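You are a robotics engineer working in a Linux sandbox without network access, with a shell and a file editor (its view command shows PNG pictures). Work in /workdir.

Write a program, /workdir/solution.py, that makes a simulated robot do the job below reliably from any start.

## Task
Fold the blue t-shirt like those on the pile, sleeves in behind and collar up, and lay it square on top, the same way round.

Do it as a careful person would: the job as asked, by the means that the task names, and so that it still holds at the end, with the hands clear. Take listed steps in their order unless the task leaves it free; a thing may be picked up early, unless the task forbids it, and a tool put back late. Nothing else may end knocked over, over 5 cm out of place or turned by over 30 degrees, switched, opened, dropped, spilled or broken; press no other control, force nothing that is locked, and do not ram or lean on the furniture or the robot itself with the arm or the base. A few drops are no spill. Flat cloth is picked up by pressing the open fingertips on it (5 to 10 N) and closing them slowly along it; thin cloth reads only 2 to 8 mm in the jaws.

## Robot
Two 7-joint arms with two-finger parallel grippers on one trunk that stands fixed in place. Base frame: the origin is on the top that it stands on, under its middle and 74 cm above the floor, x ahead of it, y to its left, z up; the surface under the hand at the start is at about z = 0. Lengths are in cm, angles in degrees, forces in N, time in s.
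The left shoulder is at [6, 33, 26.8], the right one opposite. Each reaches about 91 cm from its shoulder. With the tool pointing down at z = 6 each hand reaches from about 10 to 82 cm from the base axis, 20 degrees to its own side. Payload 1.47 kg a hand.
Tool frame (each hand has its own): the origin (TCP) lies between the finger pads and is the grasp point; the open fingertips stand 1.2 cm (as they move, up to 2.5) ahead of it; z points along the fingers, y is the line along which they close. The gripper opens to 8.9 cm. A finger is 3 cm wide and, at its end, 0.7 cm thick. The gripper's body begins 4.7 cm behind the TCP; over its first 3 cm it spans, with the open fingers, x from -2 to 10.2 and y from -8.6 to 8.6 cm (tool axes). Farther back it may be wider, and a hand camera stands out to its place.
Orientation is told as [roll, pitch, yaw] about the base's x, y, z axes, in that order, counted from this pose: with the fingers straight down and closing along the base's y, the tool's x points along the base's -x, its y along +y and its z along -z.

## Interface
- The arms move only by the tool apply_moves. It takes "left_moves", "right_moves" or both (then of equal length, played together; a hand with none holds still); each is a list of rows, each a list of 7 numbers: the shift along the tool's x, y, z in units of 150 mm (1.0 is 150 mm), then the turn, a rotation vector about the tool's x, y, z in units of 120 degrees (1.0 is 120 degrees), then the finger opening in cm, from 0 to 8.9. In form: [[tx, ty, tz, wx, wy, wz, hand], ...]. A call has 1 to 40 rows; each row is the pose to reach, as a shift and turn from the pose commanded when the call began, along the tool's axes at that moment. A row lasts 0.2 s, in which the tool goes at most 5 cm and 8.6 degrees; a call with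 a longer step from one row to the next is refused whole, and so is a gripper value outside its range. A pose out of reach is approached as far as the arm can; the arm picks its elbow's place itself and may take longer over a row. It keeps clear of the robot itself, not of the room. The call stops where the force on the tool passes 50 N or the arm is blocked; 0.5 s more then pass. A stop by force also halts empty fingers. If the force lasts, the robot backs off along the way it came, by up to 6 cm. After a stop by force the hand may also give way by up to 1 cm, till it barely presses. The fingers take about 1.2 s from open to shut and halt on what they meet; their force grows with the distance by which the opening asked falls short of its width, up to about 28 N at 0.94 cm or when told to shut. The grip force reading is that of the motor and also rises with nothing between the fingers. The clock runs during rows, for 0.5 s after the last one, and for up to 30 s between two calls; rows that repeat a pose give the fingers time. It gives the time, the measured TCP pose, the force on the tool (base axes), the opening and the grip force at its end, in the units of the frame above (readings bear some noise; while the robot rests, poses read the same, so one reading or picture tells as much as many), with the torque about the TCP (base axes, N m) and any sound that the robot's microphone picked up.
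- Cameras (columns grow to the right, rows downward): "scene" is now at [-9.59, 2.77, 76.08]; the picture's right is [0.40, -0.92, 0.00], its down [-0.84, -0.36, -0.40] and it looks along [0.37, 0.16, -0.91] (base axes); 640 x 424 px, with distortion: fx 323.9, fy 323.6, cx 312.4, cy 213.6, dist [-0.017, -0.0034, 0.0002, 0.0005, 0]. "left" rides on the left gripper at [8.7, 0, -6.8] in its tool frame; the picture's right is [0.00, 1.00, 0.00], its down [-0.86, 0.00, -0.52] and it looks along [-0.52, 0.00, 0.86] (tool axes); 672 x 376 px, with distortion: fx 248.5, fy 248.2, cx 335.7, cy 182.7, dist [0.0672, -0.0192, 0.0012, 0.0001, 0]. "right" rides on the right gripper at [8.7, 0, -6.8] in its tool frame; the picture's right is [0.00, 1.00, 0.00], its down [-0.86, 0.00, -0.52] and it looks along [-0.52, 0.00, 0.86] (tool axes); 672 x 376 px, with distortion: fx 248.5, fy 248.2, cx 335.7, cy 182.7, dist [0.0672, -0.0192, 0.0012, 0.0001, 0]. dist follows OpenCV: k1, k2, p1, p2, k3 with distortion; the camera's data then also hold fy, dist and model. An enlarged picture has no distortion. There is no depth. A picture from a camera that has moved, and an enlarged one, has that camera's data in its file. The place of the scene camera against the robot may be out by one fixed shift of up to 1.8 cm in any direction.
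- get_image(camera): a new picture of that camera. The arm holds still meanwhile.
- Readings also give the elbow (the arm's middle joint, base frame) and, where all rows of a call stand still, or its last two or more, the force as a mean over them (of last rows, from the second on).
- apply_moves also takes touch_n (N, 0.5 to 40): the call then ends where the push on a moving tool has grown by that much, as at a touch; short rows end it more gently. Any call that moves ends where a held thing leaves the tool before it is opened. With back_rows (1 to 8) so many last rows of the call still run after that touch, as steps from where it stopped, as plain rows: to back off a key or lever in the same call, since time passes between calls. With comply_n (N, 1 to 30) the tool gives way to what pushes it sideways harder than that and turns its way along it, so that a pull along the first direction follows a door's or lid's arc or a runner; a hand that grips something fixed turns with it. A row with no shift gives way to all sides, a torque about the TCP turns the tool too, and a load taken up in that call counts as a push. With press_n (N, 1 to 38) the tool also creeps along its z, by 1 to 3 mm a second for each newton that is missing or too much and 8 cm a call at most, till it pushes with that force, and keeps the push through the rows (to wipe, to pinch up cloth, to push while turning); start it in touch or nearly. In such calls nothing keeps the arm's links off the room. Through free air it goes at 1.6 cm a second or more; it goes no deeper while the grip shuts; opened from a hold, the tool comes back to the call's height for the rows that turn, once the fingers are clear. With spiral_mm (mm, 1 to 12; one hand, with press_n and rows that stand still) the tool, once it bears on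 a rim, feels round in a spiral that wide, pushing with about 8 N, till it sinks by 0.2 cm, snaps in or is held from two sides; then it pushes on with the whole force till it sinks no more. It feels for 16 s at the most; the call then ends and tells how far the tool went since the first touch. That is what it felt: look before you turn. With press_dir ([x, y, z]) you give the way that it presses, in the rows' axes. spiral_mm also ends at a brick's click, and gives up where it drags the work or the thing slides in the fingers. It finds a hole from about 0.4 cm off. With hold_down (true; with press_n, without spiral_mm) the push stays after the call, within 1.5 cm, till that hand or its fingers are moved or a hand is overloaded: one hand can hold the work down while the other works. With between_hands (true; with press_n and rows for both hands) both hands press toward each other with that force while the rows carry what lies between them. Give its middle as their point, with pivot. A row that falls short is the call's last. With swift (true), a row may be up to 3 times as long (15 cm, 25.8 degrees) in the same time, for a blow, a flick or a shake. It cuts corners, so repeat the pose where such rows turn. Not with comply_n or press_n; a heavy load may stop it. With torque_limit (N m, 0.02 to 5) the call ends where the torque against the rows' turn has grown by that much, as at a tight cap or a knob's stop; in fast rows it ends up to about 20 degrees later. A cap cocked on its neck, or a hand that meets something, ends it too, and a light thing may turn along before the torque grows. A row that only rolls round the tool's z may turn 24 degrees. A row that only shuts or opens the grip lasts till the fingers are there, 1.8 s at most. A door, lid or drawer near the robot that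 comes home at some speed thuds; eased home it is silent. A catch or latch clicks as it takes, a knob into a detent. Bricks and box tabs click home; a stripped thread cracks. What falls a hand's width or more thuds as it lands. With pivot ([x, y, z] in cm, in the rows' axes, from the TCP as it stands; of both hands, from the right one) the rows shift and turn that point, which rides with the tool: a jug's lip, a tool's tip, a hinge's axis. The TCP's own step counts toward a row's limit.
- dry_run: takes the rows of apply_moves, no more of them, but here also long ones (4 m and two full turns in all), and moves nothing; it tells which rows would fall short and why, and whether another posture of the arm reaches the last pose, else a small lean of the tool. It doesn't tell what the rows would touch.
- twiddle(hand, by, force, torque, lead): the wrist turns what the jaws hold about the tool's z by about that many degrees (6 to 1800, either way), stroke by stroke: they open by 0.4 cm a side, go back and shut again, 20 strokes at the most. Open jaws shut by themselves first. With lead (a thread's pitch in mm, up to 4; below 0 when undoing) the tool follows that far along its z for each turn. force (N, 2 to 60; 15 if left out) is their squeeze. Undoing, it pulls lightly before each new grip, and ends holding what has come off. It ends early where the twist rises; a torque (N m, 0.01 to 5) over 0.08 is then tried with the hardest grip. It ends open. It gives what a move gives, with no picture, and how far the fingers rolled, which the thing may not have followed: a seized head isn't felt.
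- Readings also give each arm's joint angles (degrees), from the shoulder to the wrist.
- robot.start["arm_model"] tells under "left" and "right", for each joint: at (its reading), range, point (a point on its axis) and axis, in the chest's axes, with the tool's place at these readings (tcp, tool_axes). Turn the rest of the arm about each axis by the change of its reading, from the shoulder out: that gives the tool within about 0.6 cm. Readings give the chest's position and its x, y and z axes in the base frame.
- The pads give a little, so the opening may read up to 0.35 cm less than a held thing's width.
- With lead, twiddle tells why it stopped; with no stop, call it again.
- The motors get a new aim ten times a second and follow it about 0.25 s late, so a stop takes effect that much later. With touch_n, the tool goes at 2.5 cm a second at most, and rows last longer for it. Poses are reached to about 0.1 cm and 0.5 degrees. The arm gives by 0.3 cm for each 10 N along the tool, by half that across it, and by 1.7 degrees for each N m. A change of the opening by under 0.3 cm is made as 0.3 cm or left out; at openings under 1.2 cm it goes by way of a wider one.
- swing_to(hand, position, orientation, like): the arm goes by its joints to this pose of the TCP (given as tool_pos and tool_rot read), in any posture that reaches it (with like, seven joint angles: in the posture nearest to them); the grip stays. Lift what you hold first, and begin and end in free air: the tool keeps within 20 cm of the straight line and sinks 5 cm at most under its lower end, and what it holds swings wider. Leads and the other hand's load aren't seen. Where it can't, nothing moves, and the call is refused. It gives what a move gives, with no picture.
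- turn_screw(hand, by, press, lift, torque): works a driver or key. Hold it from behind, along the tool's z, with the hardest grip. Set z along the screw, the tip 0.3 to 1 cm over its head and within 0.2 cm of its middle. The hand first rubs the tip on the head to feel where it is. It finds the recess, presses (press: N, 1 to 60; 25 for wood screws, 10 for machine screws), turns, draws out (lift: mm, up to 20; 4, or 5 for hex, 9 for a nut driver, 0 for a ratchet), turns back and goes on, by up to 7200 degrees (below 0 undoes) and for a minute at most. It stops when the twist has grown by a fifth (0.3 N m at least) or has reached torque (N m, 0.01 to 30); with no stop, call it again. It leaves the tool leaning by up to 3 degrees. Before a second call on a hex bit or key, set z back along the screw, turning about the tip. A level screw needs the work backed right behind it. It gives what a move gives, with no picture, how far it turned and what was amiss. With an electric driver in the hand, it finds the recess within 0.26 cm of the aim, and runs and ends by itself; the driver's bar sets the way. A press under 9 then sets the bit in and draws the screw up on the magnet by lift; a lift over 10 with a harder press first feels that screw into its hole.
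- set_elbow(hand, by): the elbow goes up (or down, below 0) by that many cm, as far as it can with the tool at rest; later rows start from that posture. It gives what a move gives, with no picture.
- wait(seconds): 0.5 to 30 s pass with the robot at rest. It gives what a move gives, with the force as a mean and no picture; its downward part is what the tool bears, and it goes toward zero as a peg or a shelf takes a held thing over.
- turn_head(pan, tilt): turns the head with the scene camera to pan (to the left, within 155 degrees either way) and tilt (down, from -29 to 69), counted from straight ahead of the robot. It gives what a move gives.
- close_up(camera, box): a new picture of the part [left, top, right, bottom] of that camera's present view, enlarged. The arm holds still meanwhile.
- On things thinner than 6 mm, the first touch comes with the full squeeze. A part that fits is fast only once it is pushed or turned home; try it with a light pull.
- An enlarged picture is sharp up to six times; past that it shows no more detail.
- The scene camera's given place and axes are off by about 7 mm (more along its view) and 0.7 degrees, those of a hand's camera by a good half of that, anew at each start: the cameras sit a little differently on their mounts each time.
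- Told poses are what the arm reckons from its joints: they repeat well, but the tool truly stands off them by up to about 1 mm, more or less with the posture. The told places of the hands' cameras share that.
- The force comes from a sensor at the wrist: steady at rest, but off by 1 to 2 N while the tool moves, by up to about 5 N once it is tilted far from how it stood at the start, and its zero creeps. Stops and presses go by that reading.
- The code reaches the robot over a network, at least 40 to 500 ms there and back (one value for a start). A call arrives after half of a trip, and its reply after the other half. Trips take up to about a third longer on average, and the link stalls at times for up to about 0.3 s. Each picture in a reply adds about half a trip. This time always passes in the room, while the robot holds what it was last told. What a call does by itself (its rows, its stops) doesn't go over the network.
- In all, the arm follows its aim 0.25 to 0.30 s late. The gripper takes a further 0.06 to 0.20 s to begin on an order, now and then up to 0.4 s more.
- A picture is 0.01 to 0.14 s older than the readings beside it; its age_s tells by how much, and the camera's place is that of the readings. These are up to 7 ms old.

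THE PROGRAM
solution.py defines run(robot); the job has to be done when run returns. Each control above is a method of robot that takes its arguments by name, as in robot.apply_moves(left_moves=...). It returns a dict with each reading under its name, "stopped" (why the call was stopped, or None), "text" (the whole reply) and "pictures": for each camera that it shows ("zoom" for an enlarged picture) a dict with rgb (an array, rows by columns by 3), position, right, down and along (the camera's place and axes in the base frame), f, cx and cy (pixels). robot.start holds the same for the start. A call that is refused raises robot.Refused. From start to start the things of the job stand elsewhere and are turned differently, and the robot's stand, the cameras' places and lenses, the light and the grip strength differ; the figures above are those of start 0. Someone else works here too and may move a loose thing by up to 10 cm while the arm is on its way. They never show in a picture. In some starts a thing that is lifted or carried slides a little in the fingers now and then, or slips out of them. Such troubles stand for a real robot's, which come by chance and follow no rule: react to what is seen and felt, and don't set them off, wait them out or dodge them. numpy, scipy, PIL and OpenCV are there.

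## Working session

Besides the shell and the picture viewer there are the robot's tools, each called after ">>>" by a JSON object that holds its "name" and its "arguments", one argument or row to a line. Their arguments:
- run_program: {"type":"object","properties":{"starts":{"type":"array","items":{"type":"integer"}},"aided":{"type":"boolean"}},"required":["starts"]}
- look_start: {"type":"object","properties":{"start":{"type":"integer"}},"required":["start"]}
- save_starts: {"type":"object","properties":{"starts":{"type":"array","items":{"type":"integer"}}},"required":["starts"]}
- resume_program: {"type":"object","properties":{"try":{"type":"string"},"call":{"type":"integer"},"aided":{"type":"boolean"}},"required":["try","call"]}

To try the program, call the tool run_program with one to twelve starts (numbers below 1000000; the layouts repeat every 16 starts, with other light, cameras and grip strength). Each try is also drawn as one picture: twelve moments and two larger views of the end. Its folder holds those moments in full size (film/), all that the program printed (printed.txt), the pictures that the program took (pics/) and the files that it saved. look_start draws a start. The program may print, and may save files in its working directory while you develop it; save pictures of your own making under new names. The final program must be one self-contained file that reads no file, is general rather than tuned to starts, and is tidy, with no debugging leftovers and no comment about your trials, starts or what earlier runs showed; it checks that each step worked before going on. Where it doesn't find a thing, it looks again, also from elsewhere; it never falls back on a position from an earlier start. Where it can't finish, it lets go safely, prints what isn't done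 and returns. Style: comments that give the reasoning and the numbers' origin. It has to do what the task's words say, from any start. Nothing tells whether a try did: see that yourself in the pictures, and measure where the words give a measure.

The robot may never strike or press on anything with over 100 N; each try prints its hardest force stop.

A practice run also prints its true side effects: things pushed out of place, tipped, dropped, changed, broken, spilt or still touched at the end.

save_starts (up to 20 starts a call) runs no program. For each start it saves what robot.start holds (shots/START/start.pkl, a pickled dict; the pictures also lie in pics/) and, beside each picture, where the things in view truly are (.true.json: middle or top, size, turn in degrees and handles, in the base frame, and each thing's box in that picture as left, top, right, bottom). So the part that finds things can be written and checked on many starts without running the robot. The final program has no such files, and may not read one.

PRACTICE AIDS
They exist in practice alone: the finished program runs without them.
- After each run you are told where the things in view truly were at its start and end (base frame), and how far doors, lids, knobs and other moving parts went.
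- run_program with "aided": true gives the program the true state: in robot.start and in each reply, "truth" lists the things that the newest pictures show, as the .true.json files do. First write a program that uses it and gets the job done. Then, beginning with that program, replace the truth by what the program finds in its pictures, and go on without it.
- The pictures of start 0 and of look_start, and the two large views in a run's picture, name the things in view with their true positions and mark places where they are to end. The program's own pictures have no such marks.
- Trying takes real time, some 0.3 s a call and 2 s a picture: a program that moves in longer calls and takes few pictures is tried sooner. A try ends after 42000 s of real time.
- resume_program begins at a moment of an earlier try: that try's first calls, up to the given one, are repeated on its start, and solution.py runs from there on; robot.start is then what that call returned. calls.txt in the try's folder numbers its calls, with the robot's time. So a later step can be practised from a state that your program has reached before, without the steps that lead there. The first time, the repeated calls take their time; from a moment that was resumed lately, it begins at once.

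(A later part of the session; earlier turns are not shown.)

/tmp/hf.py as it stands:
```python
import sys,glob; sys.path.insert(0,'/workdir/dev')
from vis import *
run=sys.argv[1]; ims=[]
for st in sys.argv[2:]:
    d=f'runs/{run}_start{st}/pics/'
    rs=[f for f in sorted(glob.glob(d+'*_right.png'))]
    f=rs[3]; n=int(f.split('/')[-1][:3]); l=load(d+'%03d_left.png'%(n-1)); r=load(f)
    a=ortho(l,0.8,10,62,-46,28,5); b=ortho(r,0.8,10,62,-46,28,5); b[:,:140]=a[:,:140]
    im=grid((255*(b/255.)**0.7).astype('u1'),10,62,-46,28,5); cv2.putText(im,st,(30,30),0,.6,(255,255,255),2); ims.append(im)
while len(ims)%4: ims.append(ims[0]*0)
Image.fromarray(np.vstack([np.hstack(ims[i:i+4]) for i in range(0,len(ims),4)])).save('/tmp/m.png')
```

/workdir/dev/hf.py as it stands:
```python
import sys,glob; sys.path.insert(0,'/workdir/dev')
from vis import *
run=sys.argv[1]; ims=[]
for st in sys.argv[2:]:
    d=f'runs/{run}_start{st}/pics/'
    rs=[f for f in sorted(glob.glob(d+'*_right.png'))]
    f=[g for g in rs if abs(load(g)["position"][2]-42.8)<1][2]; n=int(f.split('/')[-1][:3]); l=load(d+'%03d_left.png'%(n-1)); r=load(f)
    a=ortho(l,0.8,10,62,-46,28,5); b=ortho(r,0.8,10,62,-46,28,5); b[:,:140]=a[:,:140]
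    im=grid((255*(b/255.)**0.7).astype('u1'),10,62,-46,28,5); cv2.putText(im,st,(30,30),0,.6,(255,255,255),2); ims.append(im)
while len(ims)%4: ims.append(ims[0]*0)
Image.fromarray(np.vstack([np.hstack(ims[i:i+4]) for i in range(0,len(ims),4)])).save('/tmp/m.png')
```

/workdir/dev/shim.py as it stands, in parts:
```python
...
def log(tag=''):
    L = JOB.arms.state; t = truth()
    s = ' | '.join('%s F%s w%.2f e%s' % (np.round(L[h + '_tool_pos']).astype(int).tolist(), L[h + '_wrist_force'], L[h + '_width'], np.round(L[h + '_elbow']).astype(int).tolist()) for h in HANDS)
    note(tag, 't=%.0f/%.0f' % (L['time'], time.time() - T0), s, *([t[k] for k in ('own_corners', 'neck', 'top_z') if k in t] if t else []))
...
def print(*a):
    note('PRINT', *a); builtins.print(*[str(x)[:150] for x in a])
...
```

```bash
cd /workdir && for s in 48 49 50 51 52 53 54 55 56 57 58 59; do echo "== $s"; python3 - <<EOF
import re
L=open('runs/023_start$s/log.txt').read().split('\n')
g=[l for l in L if l.startswith('grip:fold_half')][:3]
for l in g[1:]: print(l[l.index('[[')-0:][:130], re.findall(r'w[\d.]+',l))
print([l[6:] for l in L if l.startswith('strip fold_half')][:1], [l for l in L if l.startswith('fit find_collar')][1][16:], [l.split()[-1] for l in L if l.startswith('strip is_half')][:3])
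EOF
done; rm -f /tmp/m.png; python3 dev/hf.py 023 48 49 50 51 52 53 54 55 56 57 58 59
```

```text
== 48
[[26.2, -32.8, 0.2], [28.9, 13.1, 0.3], [52.7, 10.7, 16.8], [54.3, -28.5, 16.0]] [50.3, -8.5, 26.3] 31.7 ['w0.41', 'w0.41']
[[25.5, -32.8, 0.2], [27.6, 13.4, 0.2], [39.5, 10.6, 1.2], [37.7, -28.9, 0.5]] [20.3, -8.3, 0.2] 3.8 ['w0.41', 'w0.41']
['fold_half [ 2.58 -8.02  0.  ] -14.3 25.4 69.2'] [18.69 -8.6  -1.56] 0.16 ['37.2', '37.6', '35.7']
== 49
[[30.3, -28.7, 0.1], [29.0, 11.1, 0.2], [51.7, 11.9, 17.5], [53.6, -27.0, 15.5]] [49.9, -9.2, 29.4] 32.0 ['w0.37', 'w0.37']
[[28.9, -28.3, 0.1], [27.4, 11.0, 0.1], [37.6, 9.5, 1.3], [37.6, -28.2, 0.9]] [19.7, -9.2, 2.2] 4.5 ['w0.37', 'w0.37']
['fold_half [ 0.98 -7.39  0.  ] -14.3 24.0 70.8'] [17.26 -9.32  0.44] 0.2 ['35.1', '35.7', '35.3']
== 50
[[30.9, -27.2, 0.2], [30.9, 13.8, 0.2], [52.9, 12.1, 19.1], [53.3, -28.1, 15.9]] [50.1, -10.0, 26.5] 31.8 ['w0.40', 'w0.40']
[[30.7, -27.2, 0.1], [30.2, 14.2, 0.2], [37.8, 14.2, 0.5], [41.0, -30.5, 0.5]] [21.6, -10.1, 0.2] 4.1 ['w0.40', 'w0.40']
['fold_half [ 0.4  -8.03  0.  ] -14.3 26.8 71.3'] [ 19.92 -10.47   0.39] 0.21 ['35.7', '36.6', '36.4']
== 51
[[28.2, -28.3, 0.2], [31.0, 11.2, 0.1], [52.7, 9.4, 17.1], [52.9, -29.5, 15.0]] [50.1, -9.8, 27.7] 31.5 ['w0.32', 'w0.32']
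[[26.6, -28.5, 0.1], [30.8, 11.4, 0.2], [37.4, 8.4, 0.5], [37.4, -30.8, 0.2]] [19.8, -9.9, 0.3] 3.9 ['w0.32', 'w0.32']
['fold_half [ 1.4  -9.03  0.  ] -14.3 24.6 69.6'] [ 17.59 -10.11  -0.99] 0.15 ['35.7', '35.7', '34.9']
== 52
[[24.4, -30.9, 0.2], [29.2, 10.2, 0.1], [51.8, 11.6, 15.9], [54.5, -29.0, 16.0]] [50.3, -8.5, 26.3] 31.4 ['w0.39', 'w0.39']
[[23.5, -30.3, 0.8], [29.0, 10.1, 0.1], [37.8, 10.0, 1.0], [37.7, -30.4, 1.5]] [19.2, -8.4, 0.2] 3.9 ['w0.39', 'w0.39']
['fold_half [ 0.73 -8.07  0.  ] -14.3 24.3 71.0'] [17.74 -8.93 -0.05] 0.14 ['36.0', '36.0', '36.0']
== 53
[[29.5, -31.3, 0.2], [28.5, 12.4, 0.2], [54.4, 7.3, 16.4], [54.0, -26.9, 16.2]] [50.2, -7.8, 25.1] 31.8 ['w0.41', 'w0.41']
[[28.5, -31.5, 0.2], [28.5, 12.5, 0.1], [40.4, 8.2, 0.5], [38.6, -26.5, 0.5]] [20.7, -8.0, 0.2] 3.3 ['w0.41', 'w0.41']
['fold_half [-0.88 -8.03  0.  ] -14.3 26.1 72.6'] [19.58 -8.78  0.19] 0.18 ['35.1', '35.9', '35.0']
== 54
[[26.9, -31.4, 0.2], [28.8, 12.3, 0.4], [57.6, 14.7, 15.6], [52.8, -30.9, 16.4]] [50.4, -8.2, 26.9] 31.4 ['w0.40', 'w0.44']
[[24.8, -31.6, 0.2], [27.5, 12.5, 0.1], [38.1, 13.8, 1.2], [35.0, -31.8, 0.5]] [18.2, -8.1, 0.2] 4.7 ['w0.40', 'w0.44']
['fold_half [-1.53 -8.    0.  ] -14.3 22.8 67.3'] [ 18.98 -12.47   3.85] 0.75 []
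== 55
[[26.4, -30.0, 0.2], [29.3, 13.8, 0.2], [55.3, 11.6, 17.2], [54.9, -27.5, 15.7]] [50.2, -9.8, 27.2] 31.4 ['w0.35', 'w0.49']
[[25.5, -30.5, 0.2], [29.0, 13.9, 0.1], [38.1, 13.3, 1.2], [40.0, -29.5, 0.5]] [20.5, -9.8, 0.2] 3.7 ['w0.35', 'w0.49']
['fold_half [ 0.76 -8.48  0.  ] -14.3 25.5 65.7'] [ 18.79 -10.23   0.4 ] 0.08 ['35.6', '36.2', '36.6']
== 56
[[28.1, -32.2, 0.2], [28.3, 13.7, 0.2], [53.5, 9.8, 17.7], [54.7, -29.4, 16.5]] [50.5, -8.3, 25.8] 32.0 ['w0.40', 'w0.40']
[[27.6, -32.4, 0.2], [28.1, 13.5, 0.2], [40.8, 8.5, 1.5], [38.4, -30.4, 1.1]] [20.6, -8.3, 0.2] 3.9 ['w0.40', 'w0.40']
['fold_half [ 0.38 -8.99  0.  ] -14.3 25.6 64.9'] [19.39 -9.02 -0.2 ] 0.17 ['35.4', '35.9', '35.3']
== 57
[[28.6, -29.6, 0.2], [29.9, 13.7, 0.1], [54.4, 13.2, 19.5], [54.8, -28.7, 16.4]] [49.6, -9.1, 28.9] 32.3 ['w0.44', 'w0.40']
[[27.7, -30.2, 0.1], [29.8, 13.7, 0.1], [38.9, 13.3, 0.8], [38.7, -30.4, 0.8]] [21.0, -8.9, 1.6] 4.7 ['w0.44', 'w0.40']
['fold_half [-0.33 -7.76  0.  ] -14.3 25.3 72.1'] [18.56 -9.3  -0.71] 0.1 ['37.4', '37.2', '36.3']
== 58
[[28.9, -32.0, 0.2], [30.1, 11.3, 0.2], [52.1, 9.5, 16.6], [54.4, -27.0, 17.5]] [50.2, -7.7, 26.6] 31.3 ['w0.35', 'w0.35']
[[28.8, -31.9, 0.1], [29.1, 11.6, 0.1], [40.1, 9.0, 0.5], [37.9, -27.3, 0.5]] [21.2, -7.9, 0.2] 3.4 ['w0.35', 'w0.35']
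['fold_half [ 2.32 -7.76  0.  ] -14.3 25.9 69.4'] [19.65 -9.3  -0.76] 0.24 ['36.0', '35.9', '34.9']
== 59
[[30.3, -30.5, 0.2], [27.0, 11.7, 0.2], [55.1, 10.5, 15.4], [55.0, -26.3, 16.5]] [50.0, -8.5, 28.0] 31.3 ['w0.43', 'w0.31']
[[29.7, -31.0, 0.1], [25.4, 11.5, 0.2], [39.2, 12.8, 1.7], [37.3, -25.8, 0.6]] [20.1, -8.7, 0.2] 3.5 ['w0.43', 'w0.31']
['fold_half [-0.95 -9.14  0.  ] -14.3 24.4 72.7'] [18.26 -9.04  0.28] 0.23 ['34.4', '34.7', '33.6']
```

View /tmp/m.png

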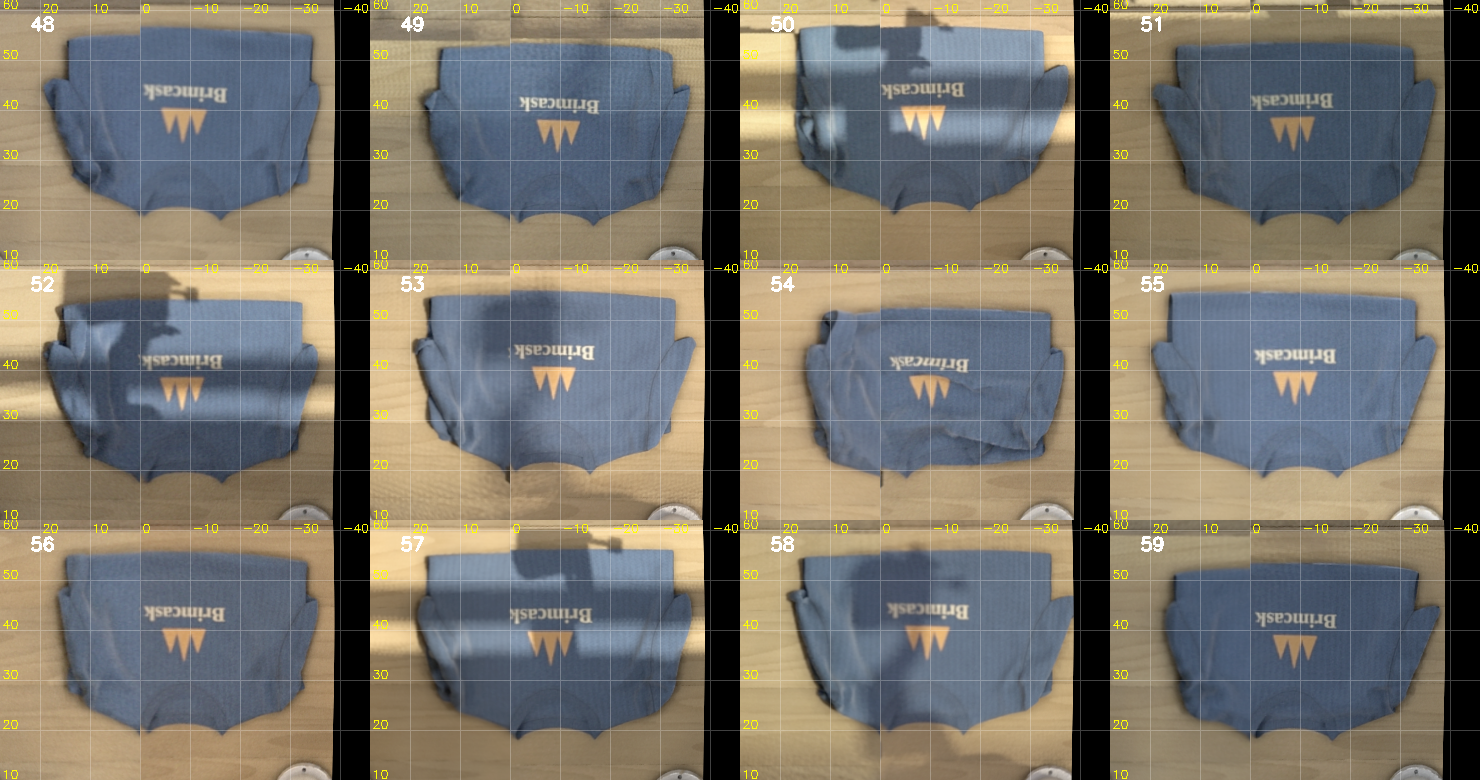

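```bash
cd /workdir && for f in runs/02[0-3]_start*/log.txt; do echo -n "$(dirname $f | sed 's/runs.//') "; grep -E "^(grip:pinch|pinch)" $f | head -4 | grep -oE " w[0-9.]+" | tr -d '\n'; echo -n "   "; grep -E "^(far|grip:fold_sides)" $f | head -1 | grep -oE " w[0-9.]+|\[\[.*\]\]" | tr -d '\n' | cut -c1-70; done; grep -A14 "^pin " runs/023_start49/log.txt | cut -c1-220 | head -50
```

```text
020_start16  w0.72 w0.53 w0.46 w0.42 w0.61 w0.46    w0.49 w0.42[[47.2, 49.9, 8.0], [48.3, 33.0, 4.1], [36.5, 25.0, 4.4], 
020_start17  w0.72 w0.64 w0.40 w0.40 w0.52 w0.64    w0.48 w0.40[[49.2, 45.2, 8.4], [45.5, 29.3, 7.2], [36.1, 21.6, 4.7], 
020_start18  w0.75 w0.68 w0.36 w0.44 w0.60 w0.60    w0.47 w0.57[[27.6, 49.1, 26.4], [41.1, 31.1, 6.5], [41.3, 24.2, 4.2],
020_start19  w0.76 w0.80 w0.44 w0.36 w0.76 w0.40    w0.65 w0.36[[52.7, 47.0, 8.3], [50.8, 28.8, 4.1], [37.3, 21.4, 4.8], 
020_start20  w0.72 w0.40 w0.47 w0.40 w0.53 w0.60    w0.53 w0.55[[47.3, 48.8, 11.1], [44.0, 29.9, 6.1], [35.0, 23.0, 4.5],
020_start21  w0.68 w0.60 w0.40 w0.40 w0.60 w0.60    w0.53 w0.47[[25.8, 48.8, 24.0], [35.0, 33.1, 4.5], [37.4, 27.0, 4.2],
020_start22  w0.72 w0.49 w0.41 w0.52 w0.64 w0.61    w0.64 w0.43[[47.8, 48.0, 9.8], [42.0, 28.0, 5.2], [35.4, 23.2, 4.8], 
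020_start24  w0.76 w0.65 w0.36 w0.40 w0.68 w0.40    w0.61 w0.36[[49.4, 49.3, 7.2], [49.4, 31.8, 6.4], [36.0, 23.8, 4.6], 
020_start25  w0.72 w0.75 w0.35 w0.45 w0.85 w0.45    w0.75 w0.40[[51.1, 48.5, 8.5], [40.3, 27.4, 5.1], [34.6, 23.7, 4.3], 
020_start27  w0.67 w0.57 w0.53 w0.44 w0.67 w0.40    w0.67 w0.36[[49.5, 47.2, 8.0], [38.1, 33.4, 4.5], [39.9, 25.4, 5.1], 
020_start29  w0.75 w0.32 w0.43 w0.41 w0.61 w0.49    w0.52 w0.41[[46.9, 47.6, 10.3], [49.8, 31.2, 5.2], [35.3, 22.9, 4.2],
020_start30  w0.68 w0.47 w0.36 w0.39 w0.73 w0.60    w0.65 w0.52[[26.9, 47.8, 20.5], [35.6, 29.6, 4.9], [38.5, 21.2, 3.8],
021_start34  w0.73 w0.75 w0.47 w0.47 w0.68 w0.60    w0.65 w0.52[[24.2, 51.4, 24.1], [27.1, 38.1, 5.0], [33.3, 30.3, 4.6],
021_start36  w0.72 w0.72 w0.36 w0.36 w0.68 w0.51    w0.65 w0.47[[26.9, 49.5, 26.9], [27.7, 34.1, 4.5], [30.0, 26.3, 4.3],
021_start37  w0.72 w0.44 w0.40 w0.40 w0.64 w0.60    w0.64 w0.40[[26.8, 50.5, 21.1], [30.4, 37.4, 4.5], [36.4, 30.4, 4.2],
022_start32  w0.71 w0.65 w0.37 w0.40 w0.65 w0.53    w0.53 w0.47[[26.2, 50.0, 19.9], [30.8, 38.7, 6.1], [36.5, 32.0, 4.1],
022_start33  w0.73 w0.68 w0.47 w0.36 w0.73 w0.75    w0.73 w0.68[[27.5, 49.8, 28.1], [27.9, 33.7, 5.2], [33.7, 27.9, 4.5],
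022_start35  w0.69 w0.59 w0.49 w0.33 w0.76 w0.69    w0.69 w0.49[[25.9, 49.7, 23.0], [28.3, 38.1, 4.4], [36.2, 31.3, 4.5],
022_start38  w0.72 w0.65 w0.36 w0.36 w0.67 w0.72    w0.53 w0.65[[29.0, 51.2, 23.0], [26.7, 40.0, 4.8], [37.5, 32.8, 4.3],
022_start39  w0.80 w0.76 w0.44 w0.32 w0.71 w0.76    w0.67 w0.67[[24.9, 48.1, 25.1], [25.2, 37.2, 6.2], [34.0, 29.1, 4.0],
022_start40  w0.55 w0.52 w0.41 w0.35 w0.72 w0.72    w0.67 w0.64[[25.5, 50.2, 26.6], [27.9, 35.4, 4.5], [34.5, 29.8, 4.8],
022_start41  w0.81 w0.64 w0.32 w0.35 w0.52 w0.64    w0.49 w0.52[[23.9, 48.7, 22.7], [27.2, 40.7, 6.0], [36.1, 33.0, 4.9],
022_start42  w0.67 w0.48 w0.35 w0.35 w0.51 w0.77    w0.51 w0.64[[27.4, 50.7, 26.2], [29.0, 33.7, 5.1], [38.5, 36.8, 5.7],
022_start43  w0.67 w0.39 w0.39 w0.36 w0.64 w0.67    w0.59 w0.64[[25.2, 49.9, 26.6], [29.5, 35.3, 6.6], [35.0, 28.0, 4.3],
022_start44  w0.75 w0.52 w0.40 w0.44 w0.60 w0.64    w0.56 w0.60[[26.4, 50.3, 27.4], [29.2, 32.5, 4.9], [32.6, 26.5, 4.2],
022_start45  w0.77 w0.68 w0.44 w0.48 w0.56 w0.88    w0.53 w0.68[[27.5, 50.5, 29.8], [26.3, 36.1, 5.0], [31.7, 30.9, 4.2],
022_start46  w0.73 w0.40 w0.40 w0.43 w0.43 w0.76    w0.43 w0.63[[26.6, 49.9, 23.9], [28.1, 36.5, 5.0], [34.2, 29.8, 4.5],
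023_start48  w0.64 w0.69 w0.41 w0.41 w0.64 w0.60    w0.48 w0.48[[24.1, 48.7, 21.1], [25.7, 37.5, 5.1], [34.1, 29.5, 4.3],
023_start49  w0.69 w0.64 w0.39 w0.37 w0.55 w0.48 w0.64 w0.60    w0.60 w0.53[[28.2, 50.7, 24.9], [29.8, 37.8, 4.8], [38.9, 31.0, 4.6],
023_start50  w0.81 w0.72 w0.44 w0.40 w0.72 w0.72    w0.68 w0.68[[27.6, 49.6, 30.0], [28.7, 32.4, 6.1], [32.8, 26.0, 4.6],
023_start51  w0.64 w0.48 w0.32 w0.58 w0.64 w0.67    w0.64 w0.51[[26.1, 49.8, 28.8], [28.1, 30.6, 5.7], [30.5, 25.6, 4.4],
023_start52  w0.74 w0.74 w0.43 w0.43 w0.62 w0.66    w0.59 w0.62[[21.9, 48.4, 24.1], [28.4, 37.5, 5.1], [33.2, 29.9, 4.1],
023_start53  w0.71 w0.75 w0.41 w0.44 w0.71 w0.65    w0.68 w0.54[[23.1, 48.3, 22.9], [24.7, 36.0, 4.9], [31.9, 29.1, 4.2],
023_start54  w0.77 w0.73 w0.40 w0.44 w0.84 w0.64 w0.33 w0.68   023_start55  w0.73 w0.73 w0.35 w0.53 w0.63 w0.77    w0.56 w0.66[[22.9, 47.7, 27.0], [28.3, 35.7, 6.1], [33.3, 28.7, 4.1],
023_start56  w0.72 w0.77 w0.40 w0.40 w0.51 w0.67    w0.51 w0.64[[23.3, 48.1, 23.6], [26.0, 38.0, 4.4], [34.3, 32.8, 4.4],
023_start57  w0.77 w0.40 w0.44 w0.40 w0.68 w0.59    w0.64 w0.55[[24.4, 48.5, 25.6], [27.3, 33.0, 5.0], [31.9, 26.1, 4.0],
023_start58  w0.59 w0.41 w0.41 w0.41 w0.73 w0.68    w0.68 w0.65[[22.9, 47.0, 23.2], [24.1, 38.3, 6.2], [33.5, 28.6, 4.2],
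023_start59  w0.72 w0.60 w0.48 w0.36 w0.67 w0.48 w0.55 w0.65   pin [39.29 36.17 13.8 ] [([38.9, 35.9], 103.0), ([37.5, 35.4], 101.0)]
fit find_collar [17.27 -9.34  0.43] 0.19
strip is_half_folded [17.27 -9.34  0.43] -14.3 3.1 35.1
strip is_half_folded [17.27 -9.34  0.43] 0 2.5 35.7
strip is_half_folded [17.27 -9.34  0.43] 14.3 3.1 35.3
strip fold_sides [17.27 -9.34  0.43] -14.3 3.1 35.1
shift 0.0
grip:pinch t=141/1332 [50, -24, 3] F[-0.6, -0.4, 7.9] w0.55 e[25, 12, 36] | [24, -23, 3] F[0.4, -1.7, 8.1] w0.48 e[2, -35, 56] [[28.6, -27.0, 0.1], [27.7, 10.1, 0.2], [38.4, 8.1, 1.1], [37.9, -27.4, 1.0]] [19.3, -10.7, 0
PRINT Trouble: the near pinch missed the hem.
fit find_collar [ 17.52 -10.17  -0.29] 0.24
strip is_half_folded [ 17.52 -10.17  -0.29] -14.3 2.6 35.1
strip is_half_folded [ 17.52 -10.17  -0.29] 0 2.2 35.7
strip is_half_folded [ 17.52 -10.17  -0.29] 14.3 3.2 35.2
fit sight [38.51 36.15 13.57] 0.13
fit sight [40.12 36.18 13.95] 0.14
pin [39.31 36.17 13.76] [([38.9, 35.9], 103.0), ([37.5, 35.4], 101.0)]
fit find_collar [ 17.51 -10.36  -0.27] 0.23
strip is_half_folded [ 17.51 -10.36  -0.27] -14.3 2.8 35.1
strip is_half_folded [ 17.51 -10.36  -0.27] 0 2.2 35.7
strip is_half_folded [ 17.51 -10.36  -0.27] 14.3 3.2 35.4
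strip fold_sides [ 17.51 -10.36  -0.27] -14.3 2.8 35.1
shift 0.0
grip:pinch t=179/1591 [50, -25, 3] F[-1.3, 1.3, 8.1] w0.64 e[24, 11, 35] | [24, -25, 3] F[1.8, 0.5, 7.1] w0.60 e[2, -35, 56] [[28.7, -27.2, 0.1], [28.0, 9.2, 0.2], [38.7, 7.2, 1.1], [38.2, -27.7, 1.0]] [19.5, -11.7, 0.2]
shift 0.0
grip:fold_sides t=186/1753 [50, 56, 34] F[-0.5, -0.1, -0.6] w0.60 e[13, 37, 55] | [25, 46, 32] F[-0.2, 0.2, 0.0] w0.53 e[14, -11, 45] [[28.2, 50.7, 24.9], [29.8, 37.8, 4.8], [38.9, 31.0, 4.6], [32.1, 49.7, 14.3]] [20.5, 
laid:fold_sides t=192/1862 [58, 21, 15] F[-0.3, 0.1, 0.0] w2.99 e[26, 26, 48] | [33, 16, 14] F[-0.1, 0.1, 0.0] w3.04 e[12, -24, 54] [[33.2, 28.3, 6.0], [29.7, 37.3, 4.1], [38.9, 30.9, 4.0], [33.5, 38.3, 4.8]] [24.3, 33.5
ink inspect_packet [ 3.44 -0.41]
placed t=202/1879 [43, 35, 44] F[-0.2, 0.2, -0.1] w8.88 e[3, 30, 56] | [42, -27, 36] F[0.0, -0.2, -0.1] w8.88 e[0, -33, 56] [[33.2, 28.3, 6.0], [29.7, 37.3, 4.1], [38.9, 30.9, 4.0], [33.5, 38.3, 4.8]] [24.3, 33.5, 4.1] 9
placed [39.3 36.2 13.8] [([38.9, 35.9], 103.0), ([37.5, 35.4], 101.0)] None
fit sight [35.87 55.27 -6.52] 0.12
```

```bash
cd /workdir && ls shots | head -20; cat shots/1/pics/000_scene.true.json | head -c 2500; echo; ls runs/023_start53/film; cat runs/023_start53/printed.txt
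```

```text
0
1
10
11
12
13
14
15
2
3
4
5
6
7
8
9
{"time_s": 0.0, "things": [{"name": "blue t-shirt", "centre": [27.6, -5.7, 0.8], "corners": [[44.1, 18.3, 1.4], [10.0, 21.5, 0.3], [0.5, -20.2, 1.2], [47.5, -30.4, 1.0]], "top_z": 4.4, "own_corners": [[46.4, -23.9, 1.6], [39.9, 11.5, 1.6], [10.1, 18.8, 0.3], [20.5, -20.8, 0.9]], "lies_open": 0.55, "neck": [10.0, -12.7, 0.6], "box": [205, 128, 397, 296]}]}
00_0s.png
01_13s.png
02_26s.png
03_45s.png
04_59s.png
05_76s.png
06_87s.png
07_105s.png
08_113s.png
09_127s.png
10_144s.png
11_171s.png
```

View /workdir/runs/023_start53/film.png

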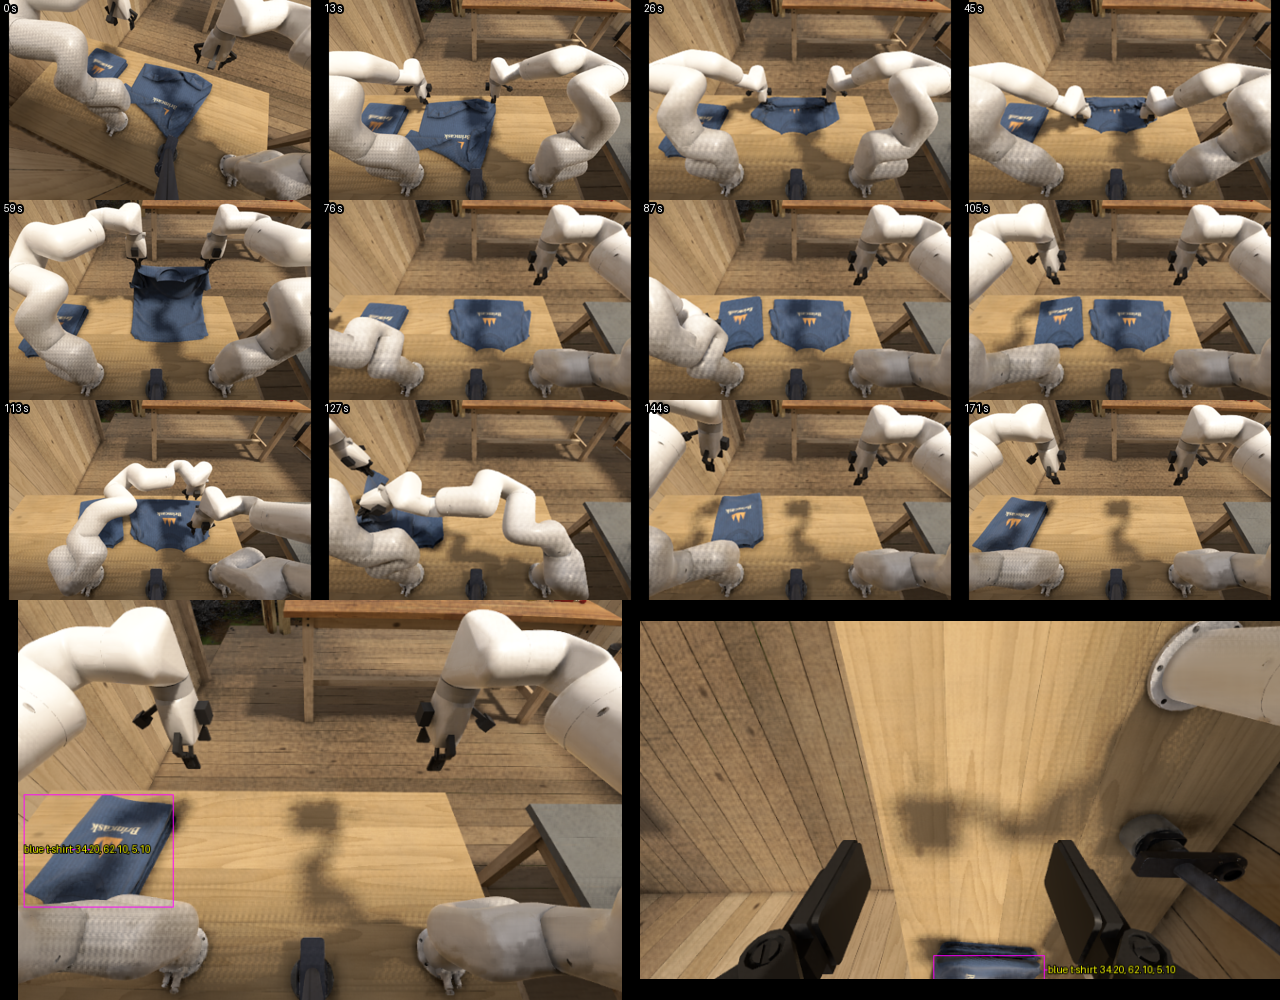

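```bash
cd /workdir && for s in 0 5 6; do cat shots/$s/pics/000_*.true.json | head -c 1500; echo; echo; done; ls runs/023_start53/pics | grep -v png | tr '\n' ' '; cat runs/023_start53/pics/0*_zoom.json | head -c 600
```

```text
{"time_s": 0.0, "things": [{"name": "blue t-shirt", "centre": [29.4, 14.8, 0.8], "corners": [[52.7, 32.3, 1.4], [21.4, 46.2, 0.3], [-1.0, 9.8, 1.2], [40.3, -14.9, 1.0]], "top_z": 4.4, "own_corners": [[41.3, -8.5, 1.6], [46.5, 27.2, 1.6], [20.6, 43.6, 0.3], [17.8, 2.8, 0.9]], "lies_open": 0.55, "neck": [10.5, 13.8, 0.6], "box": [-21, -15, 441, 194]}]}{"time_s": 0.0, "things": [{"name": "blue t-shirt", "centre": [29.4, 14.8, 0.8], "corners": [[52.7, 32.3, 1.4], [21.4, 46.2, 0.3], [-1.0, 9.8, 1.2], [40.3, -14.9, 1.0]], "top_z": 4.4, "own_corners": [[41.3, -8.5, 1.6], [46.5, 27.2, 1.6], [20.6, 43.6, 0.3], [17.8, 2.8, 0.9]], "lies_open": 0.55, "neck": [10.5, 13.8, 0.6], "box": [231, -15, 692, 151]}]}{"time_s": 0.0, "things": [{"name": "blue t-shirt", "centre": [29.4, 14.8, 0.8], "corners": [[52.7, 32.3, 1.4], [21.4, 46.2, 0.3], [-1.0, 9.8, 1.2], [40.3, -14.9, 1.0]], "top_z": 4.4, "own_corners": [[41.3, -8.5, 1.6], [46.5, 27.2, 1.6], [20.6, 43.6, 0.3], [17.8, 2.8, 0.9]], "lies_open": 0.55, "neck": [10.5, 13.8, 0.6], "box": [231, 104, 448, 305]}]}

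{"time_s": 0.0, "things": [{"name": "blue t-shirt", "centre": [33.3, 12.5, 0.8], "corners": [[51.3, 35.4, 1.4], [17.4, 40.8, 0.3], [5.2, -0.2, 1.2], [51.6, -13.4, 1.0]], "top_z": 4.4, "own_corners": [[50.9, -6.9, 1.6], [46.6, 28.9, 1.6], [17.4, 38.1, 0.3], [25.2, -2.1, 0.9]], "lies_open": 0.55, "neck": [15.3, 6.6, 0.6], "box": [-20, -15, 271, 158]}, {"name": "folded blue t-shirt", "centre": [31.6, 62.3, 2.9], "size": [28.6, 37.2, 2.0], "yaw": 85.0, "tilt": 0, "foot_top_z": [2.0, 3.9], "box": [341, -16, 585, 128]}, {"name": "folded blue t-shirt", "centre": [29.9, 62.6, 0.9], "size": [28.6, 37.2, 2.0], "yaw": 82.0, "tilt": 0, "foot_top_z": [-0.4, 2.2], "box": [332, -12, 351, 102]}]}{"time_s": 0.0, "things": [{"name": "blue t-shirt", "centre": [33.3, 12.5, 0.8], "corners": [[51.3, 35.4, 1.4], [17.4, 40.8, 0.3], [5.2, -0.2, 1.2], [51.6, -13.4, 1.0]], "top_z": 4.4, "own_corners": [[50.9, -6.9, 1.6], [46.6, 28.9, 1.6], [17.4, 38.1, 0.3], [25.2, -2.1, 0.9]], "lies_open": 0.55, "neck": [15.3, 6.6, 0.6], "box": [244, -15, 692, 108]}, {"name": "folded blue t-shirt", "centre": [31.6, 62.3, 2.9], "size": [28.6, 37.2, 2.0], "yaw": 85.0, "tilt": 0, "foot_top_z": [2.0, 3.9]}, {"name": "folded blue t-shirt", "centre": [29.9, 62.6, 0.9], "size": [28.6, 37.2, 2.0], "yaw": 82.0, "tilt": 0, "foot_top_z": [-0.4, 2.2]}]}{"time_s": 0.0, "things": [{"name": "blue t-shirt", "centre": [33.3, 12.5, 0.8], "corners": [[51.3, 35.4, 1.4], [17.4, 40.8, 0.3], [5.2, -0.2, 1.2], [51.6, -13.4, 1.0]], "top_z": 4

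{"time_s": 0.0, "things": [{"name": "blue t-shirt", "centre": [35.1, 8.6, 0.8], "corners": [[51.8, 32.5, 1.4], [17.7, 35.9, 0.3], [7.8, -5.7, 1.2], [54.8, -16.3, 1.0]], "top_z": 4.4, "own_corners": [[53.8, -9.8, 1.6], [47.5, 25.7, 1.6], [17.8, 33.2, 0.3], [27.9, -6.5, 0.9]], "lies_open": 0.55, "neck": [17.5, 1.7, 0.6], "box": [11, -16, 409, 214]}]}{"time_s": 0.0, "things": [{"name": "blue t-shirt", "centre": [35.1, 8.6, 0.8], "corners": [[51.8, 32.5, 1.4], [17.7, 35.9, 0.3], [7.8, -5.7, 1.2], [54.8, -16.3, 1.0]], "top_z": 4.4, "own_corners": [[53.8, -9.8, 1.6], [47.5, 25.7, 1.6], [17.8, 33.2, 0.3], [27.9, -6.5, 0.9]], "lies_open": 0.55, "neck": [17.5, 1.7, 0.6], "box": [295, -15, 692, 197]}]}{"time_s": 0.0, "things": [{"name": "blue t-shirt", "centre": [35.1, 8.6, 0.8], "corners": [[51.8, 32.5, 1.4], [17.7, 35.9, 0.3], [7.8, -5.7, 1.2], [54.8, -16.3, 1.0]], "top_z": 4.4, "own_corners": [[53.8, -9.8, 1.6], [47.5, 25.7, 1.6], [17.8, 33.2, 0.3], [27.9, -6.5, 0.9]], "lies_open": 0.55, "neck": [17.5, 1.7, 0.6], "box": [200, 144, 389, 297]}]}

000_left.json 000_right.json 000_scene.json 005_scene.json 006_left.json 007_right.json 009_scene.json 018_scene.json 019_left.json 020_right.json 022_scene.json 032_scene.json 037_scene.json 038_left.json 039_right.json 041_left.json 053_left.json 056_left.json 060_scene.json 061_left.json 062_right.json 066_scene.json 071_scene.json 082_left.json 083_zoom.json 093_left.json {"position": [41.38, 40.46, 52.94], "right": [1.0, 0.003, 0.0026], "down": [0.0024, -0.9779, 0.2091], "along": [0.0032, -0.2091, -0.9778], "f": 319.4, "cx": 336.8, "cy": 228.9, "age_s": 0.035}
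```

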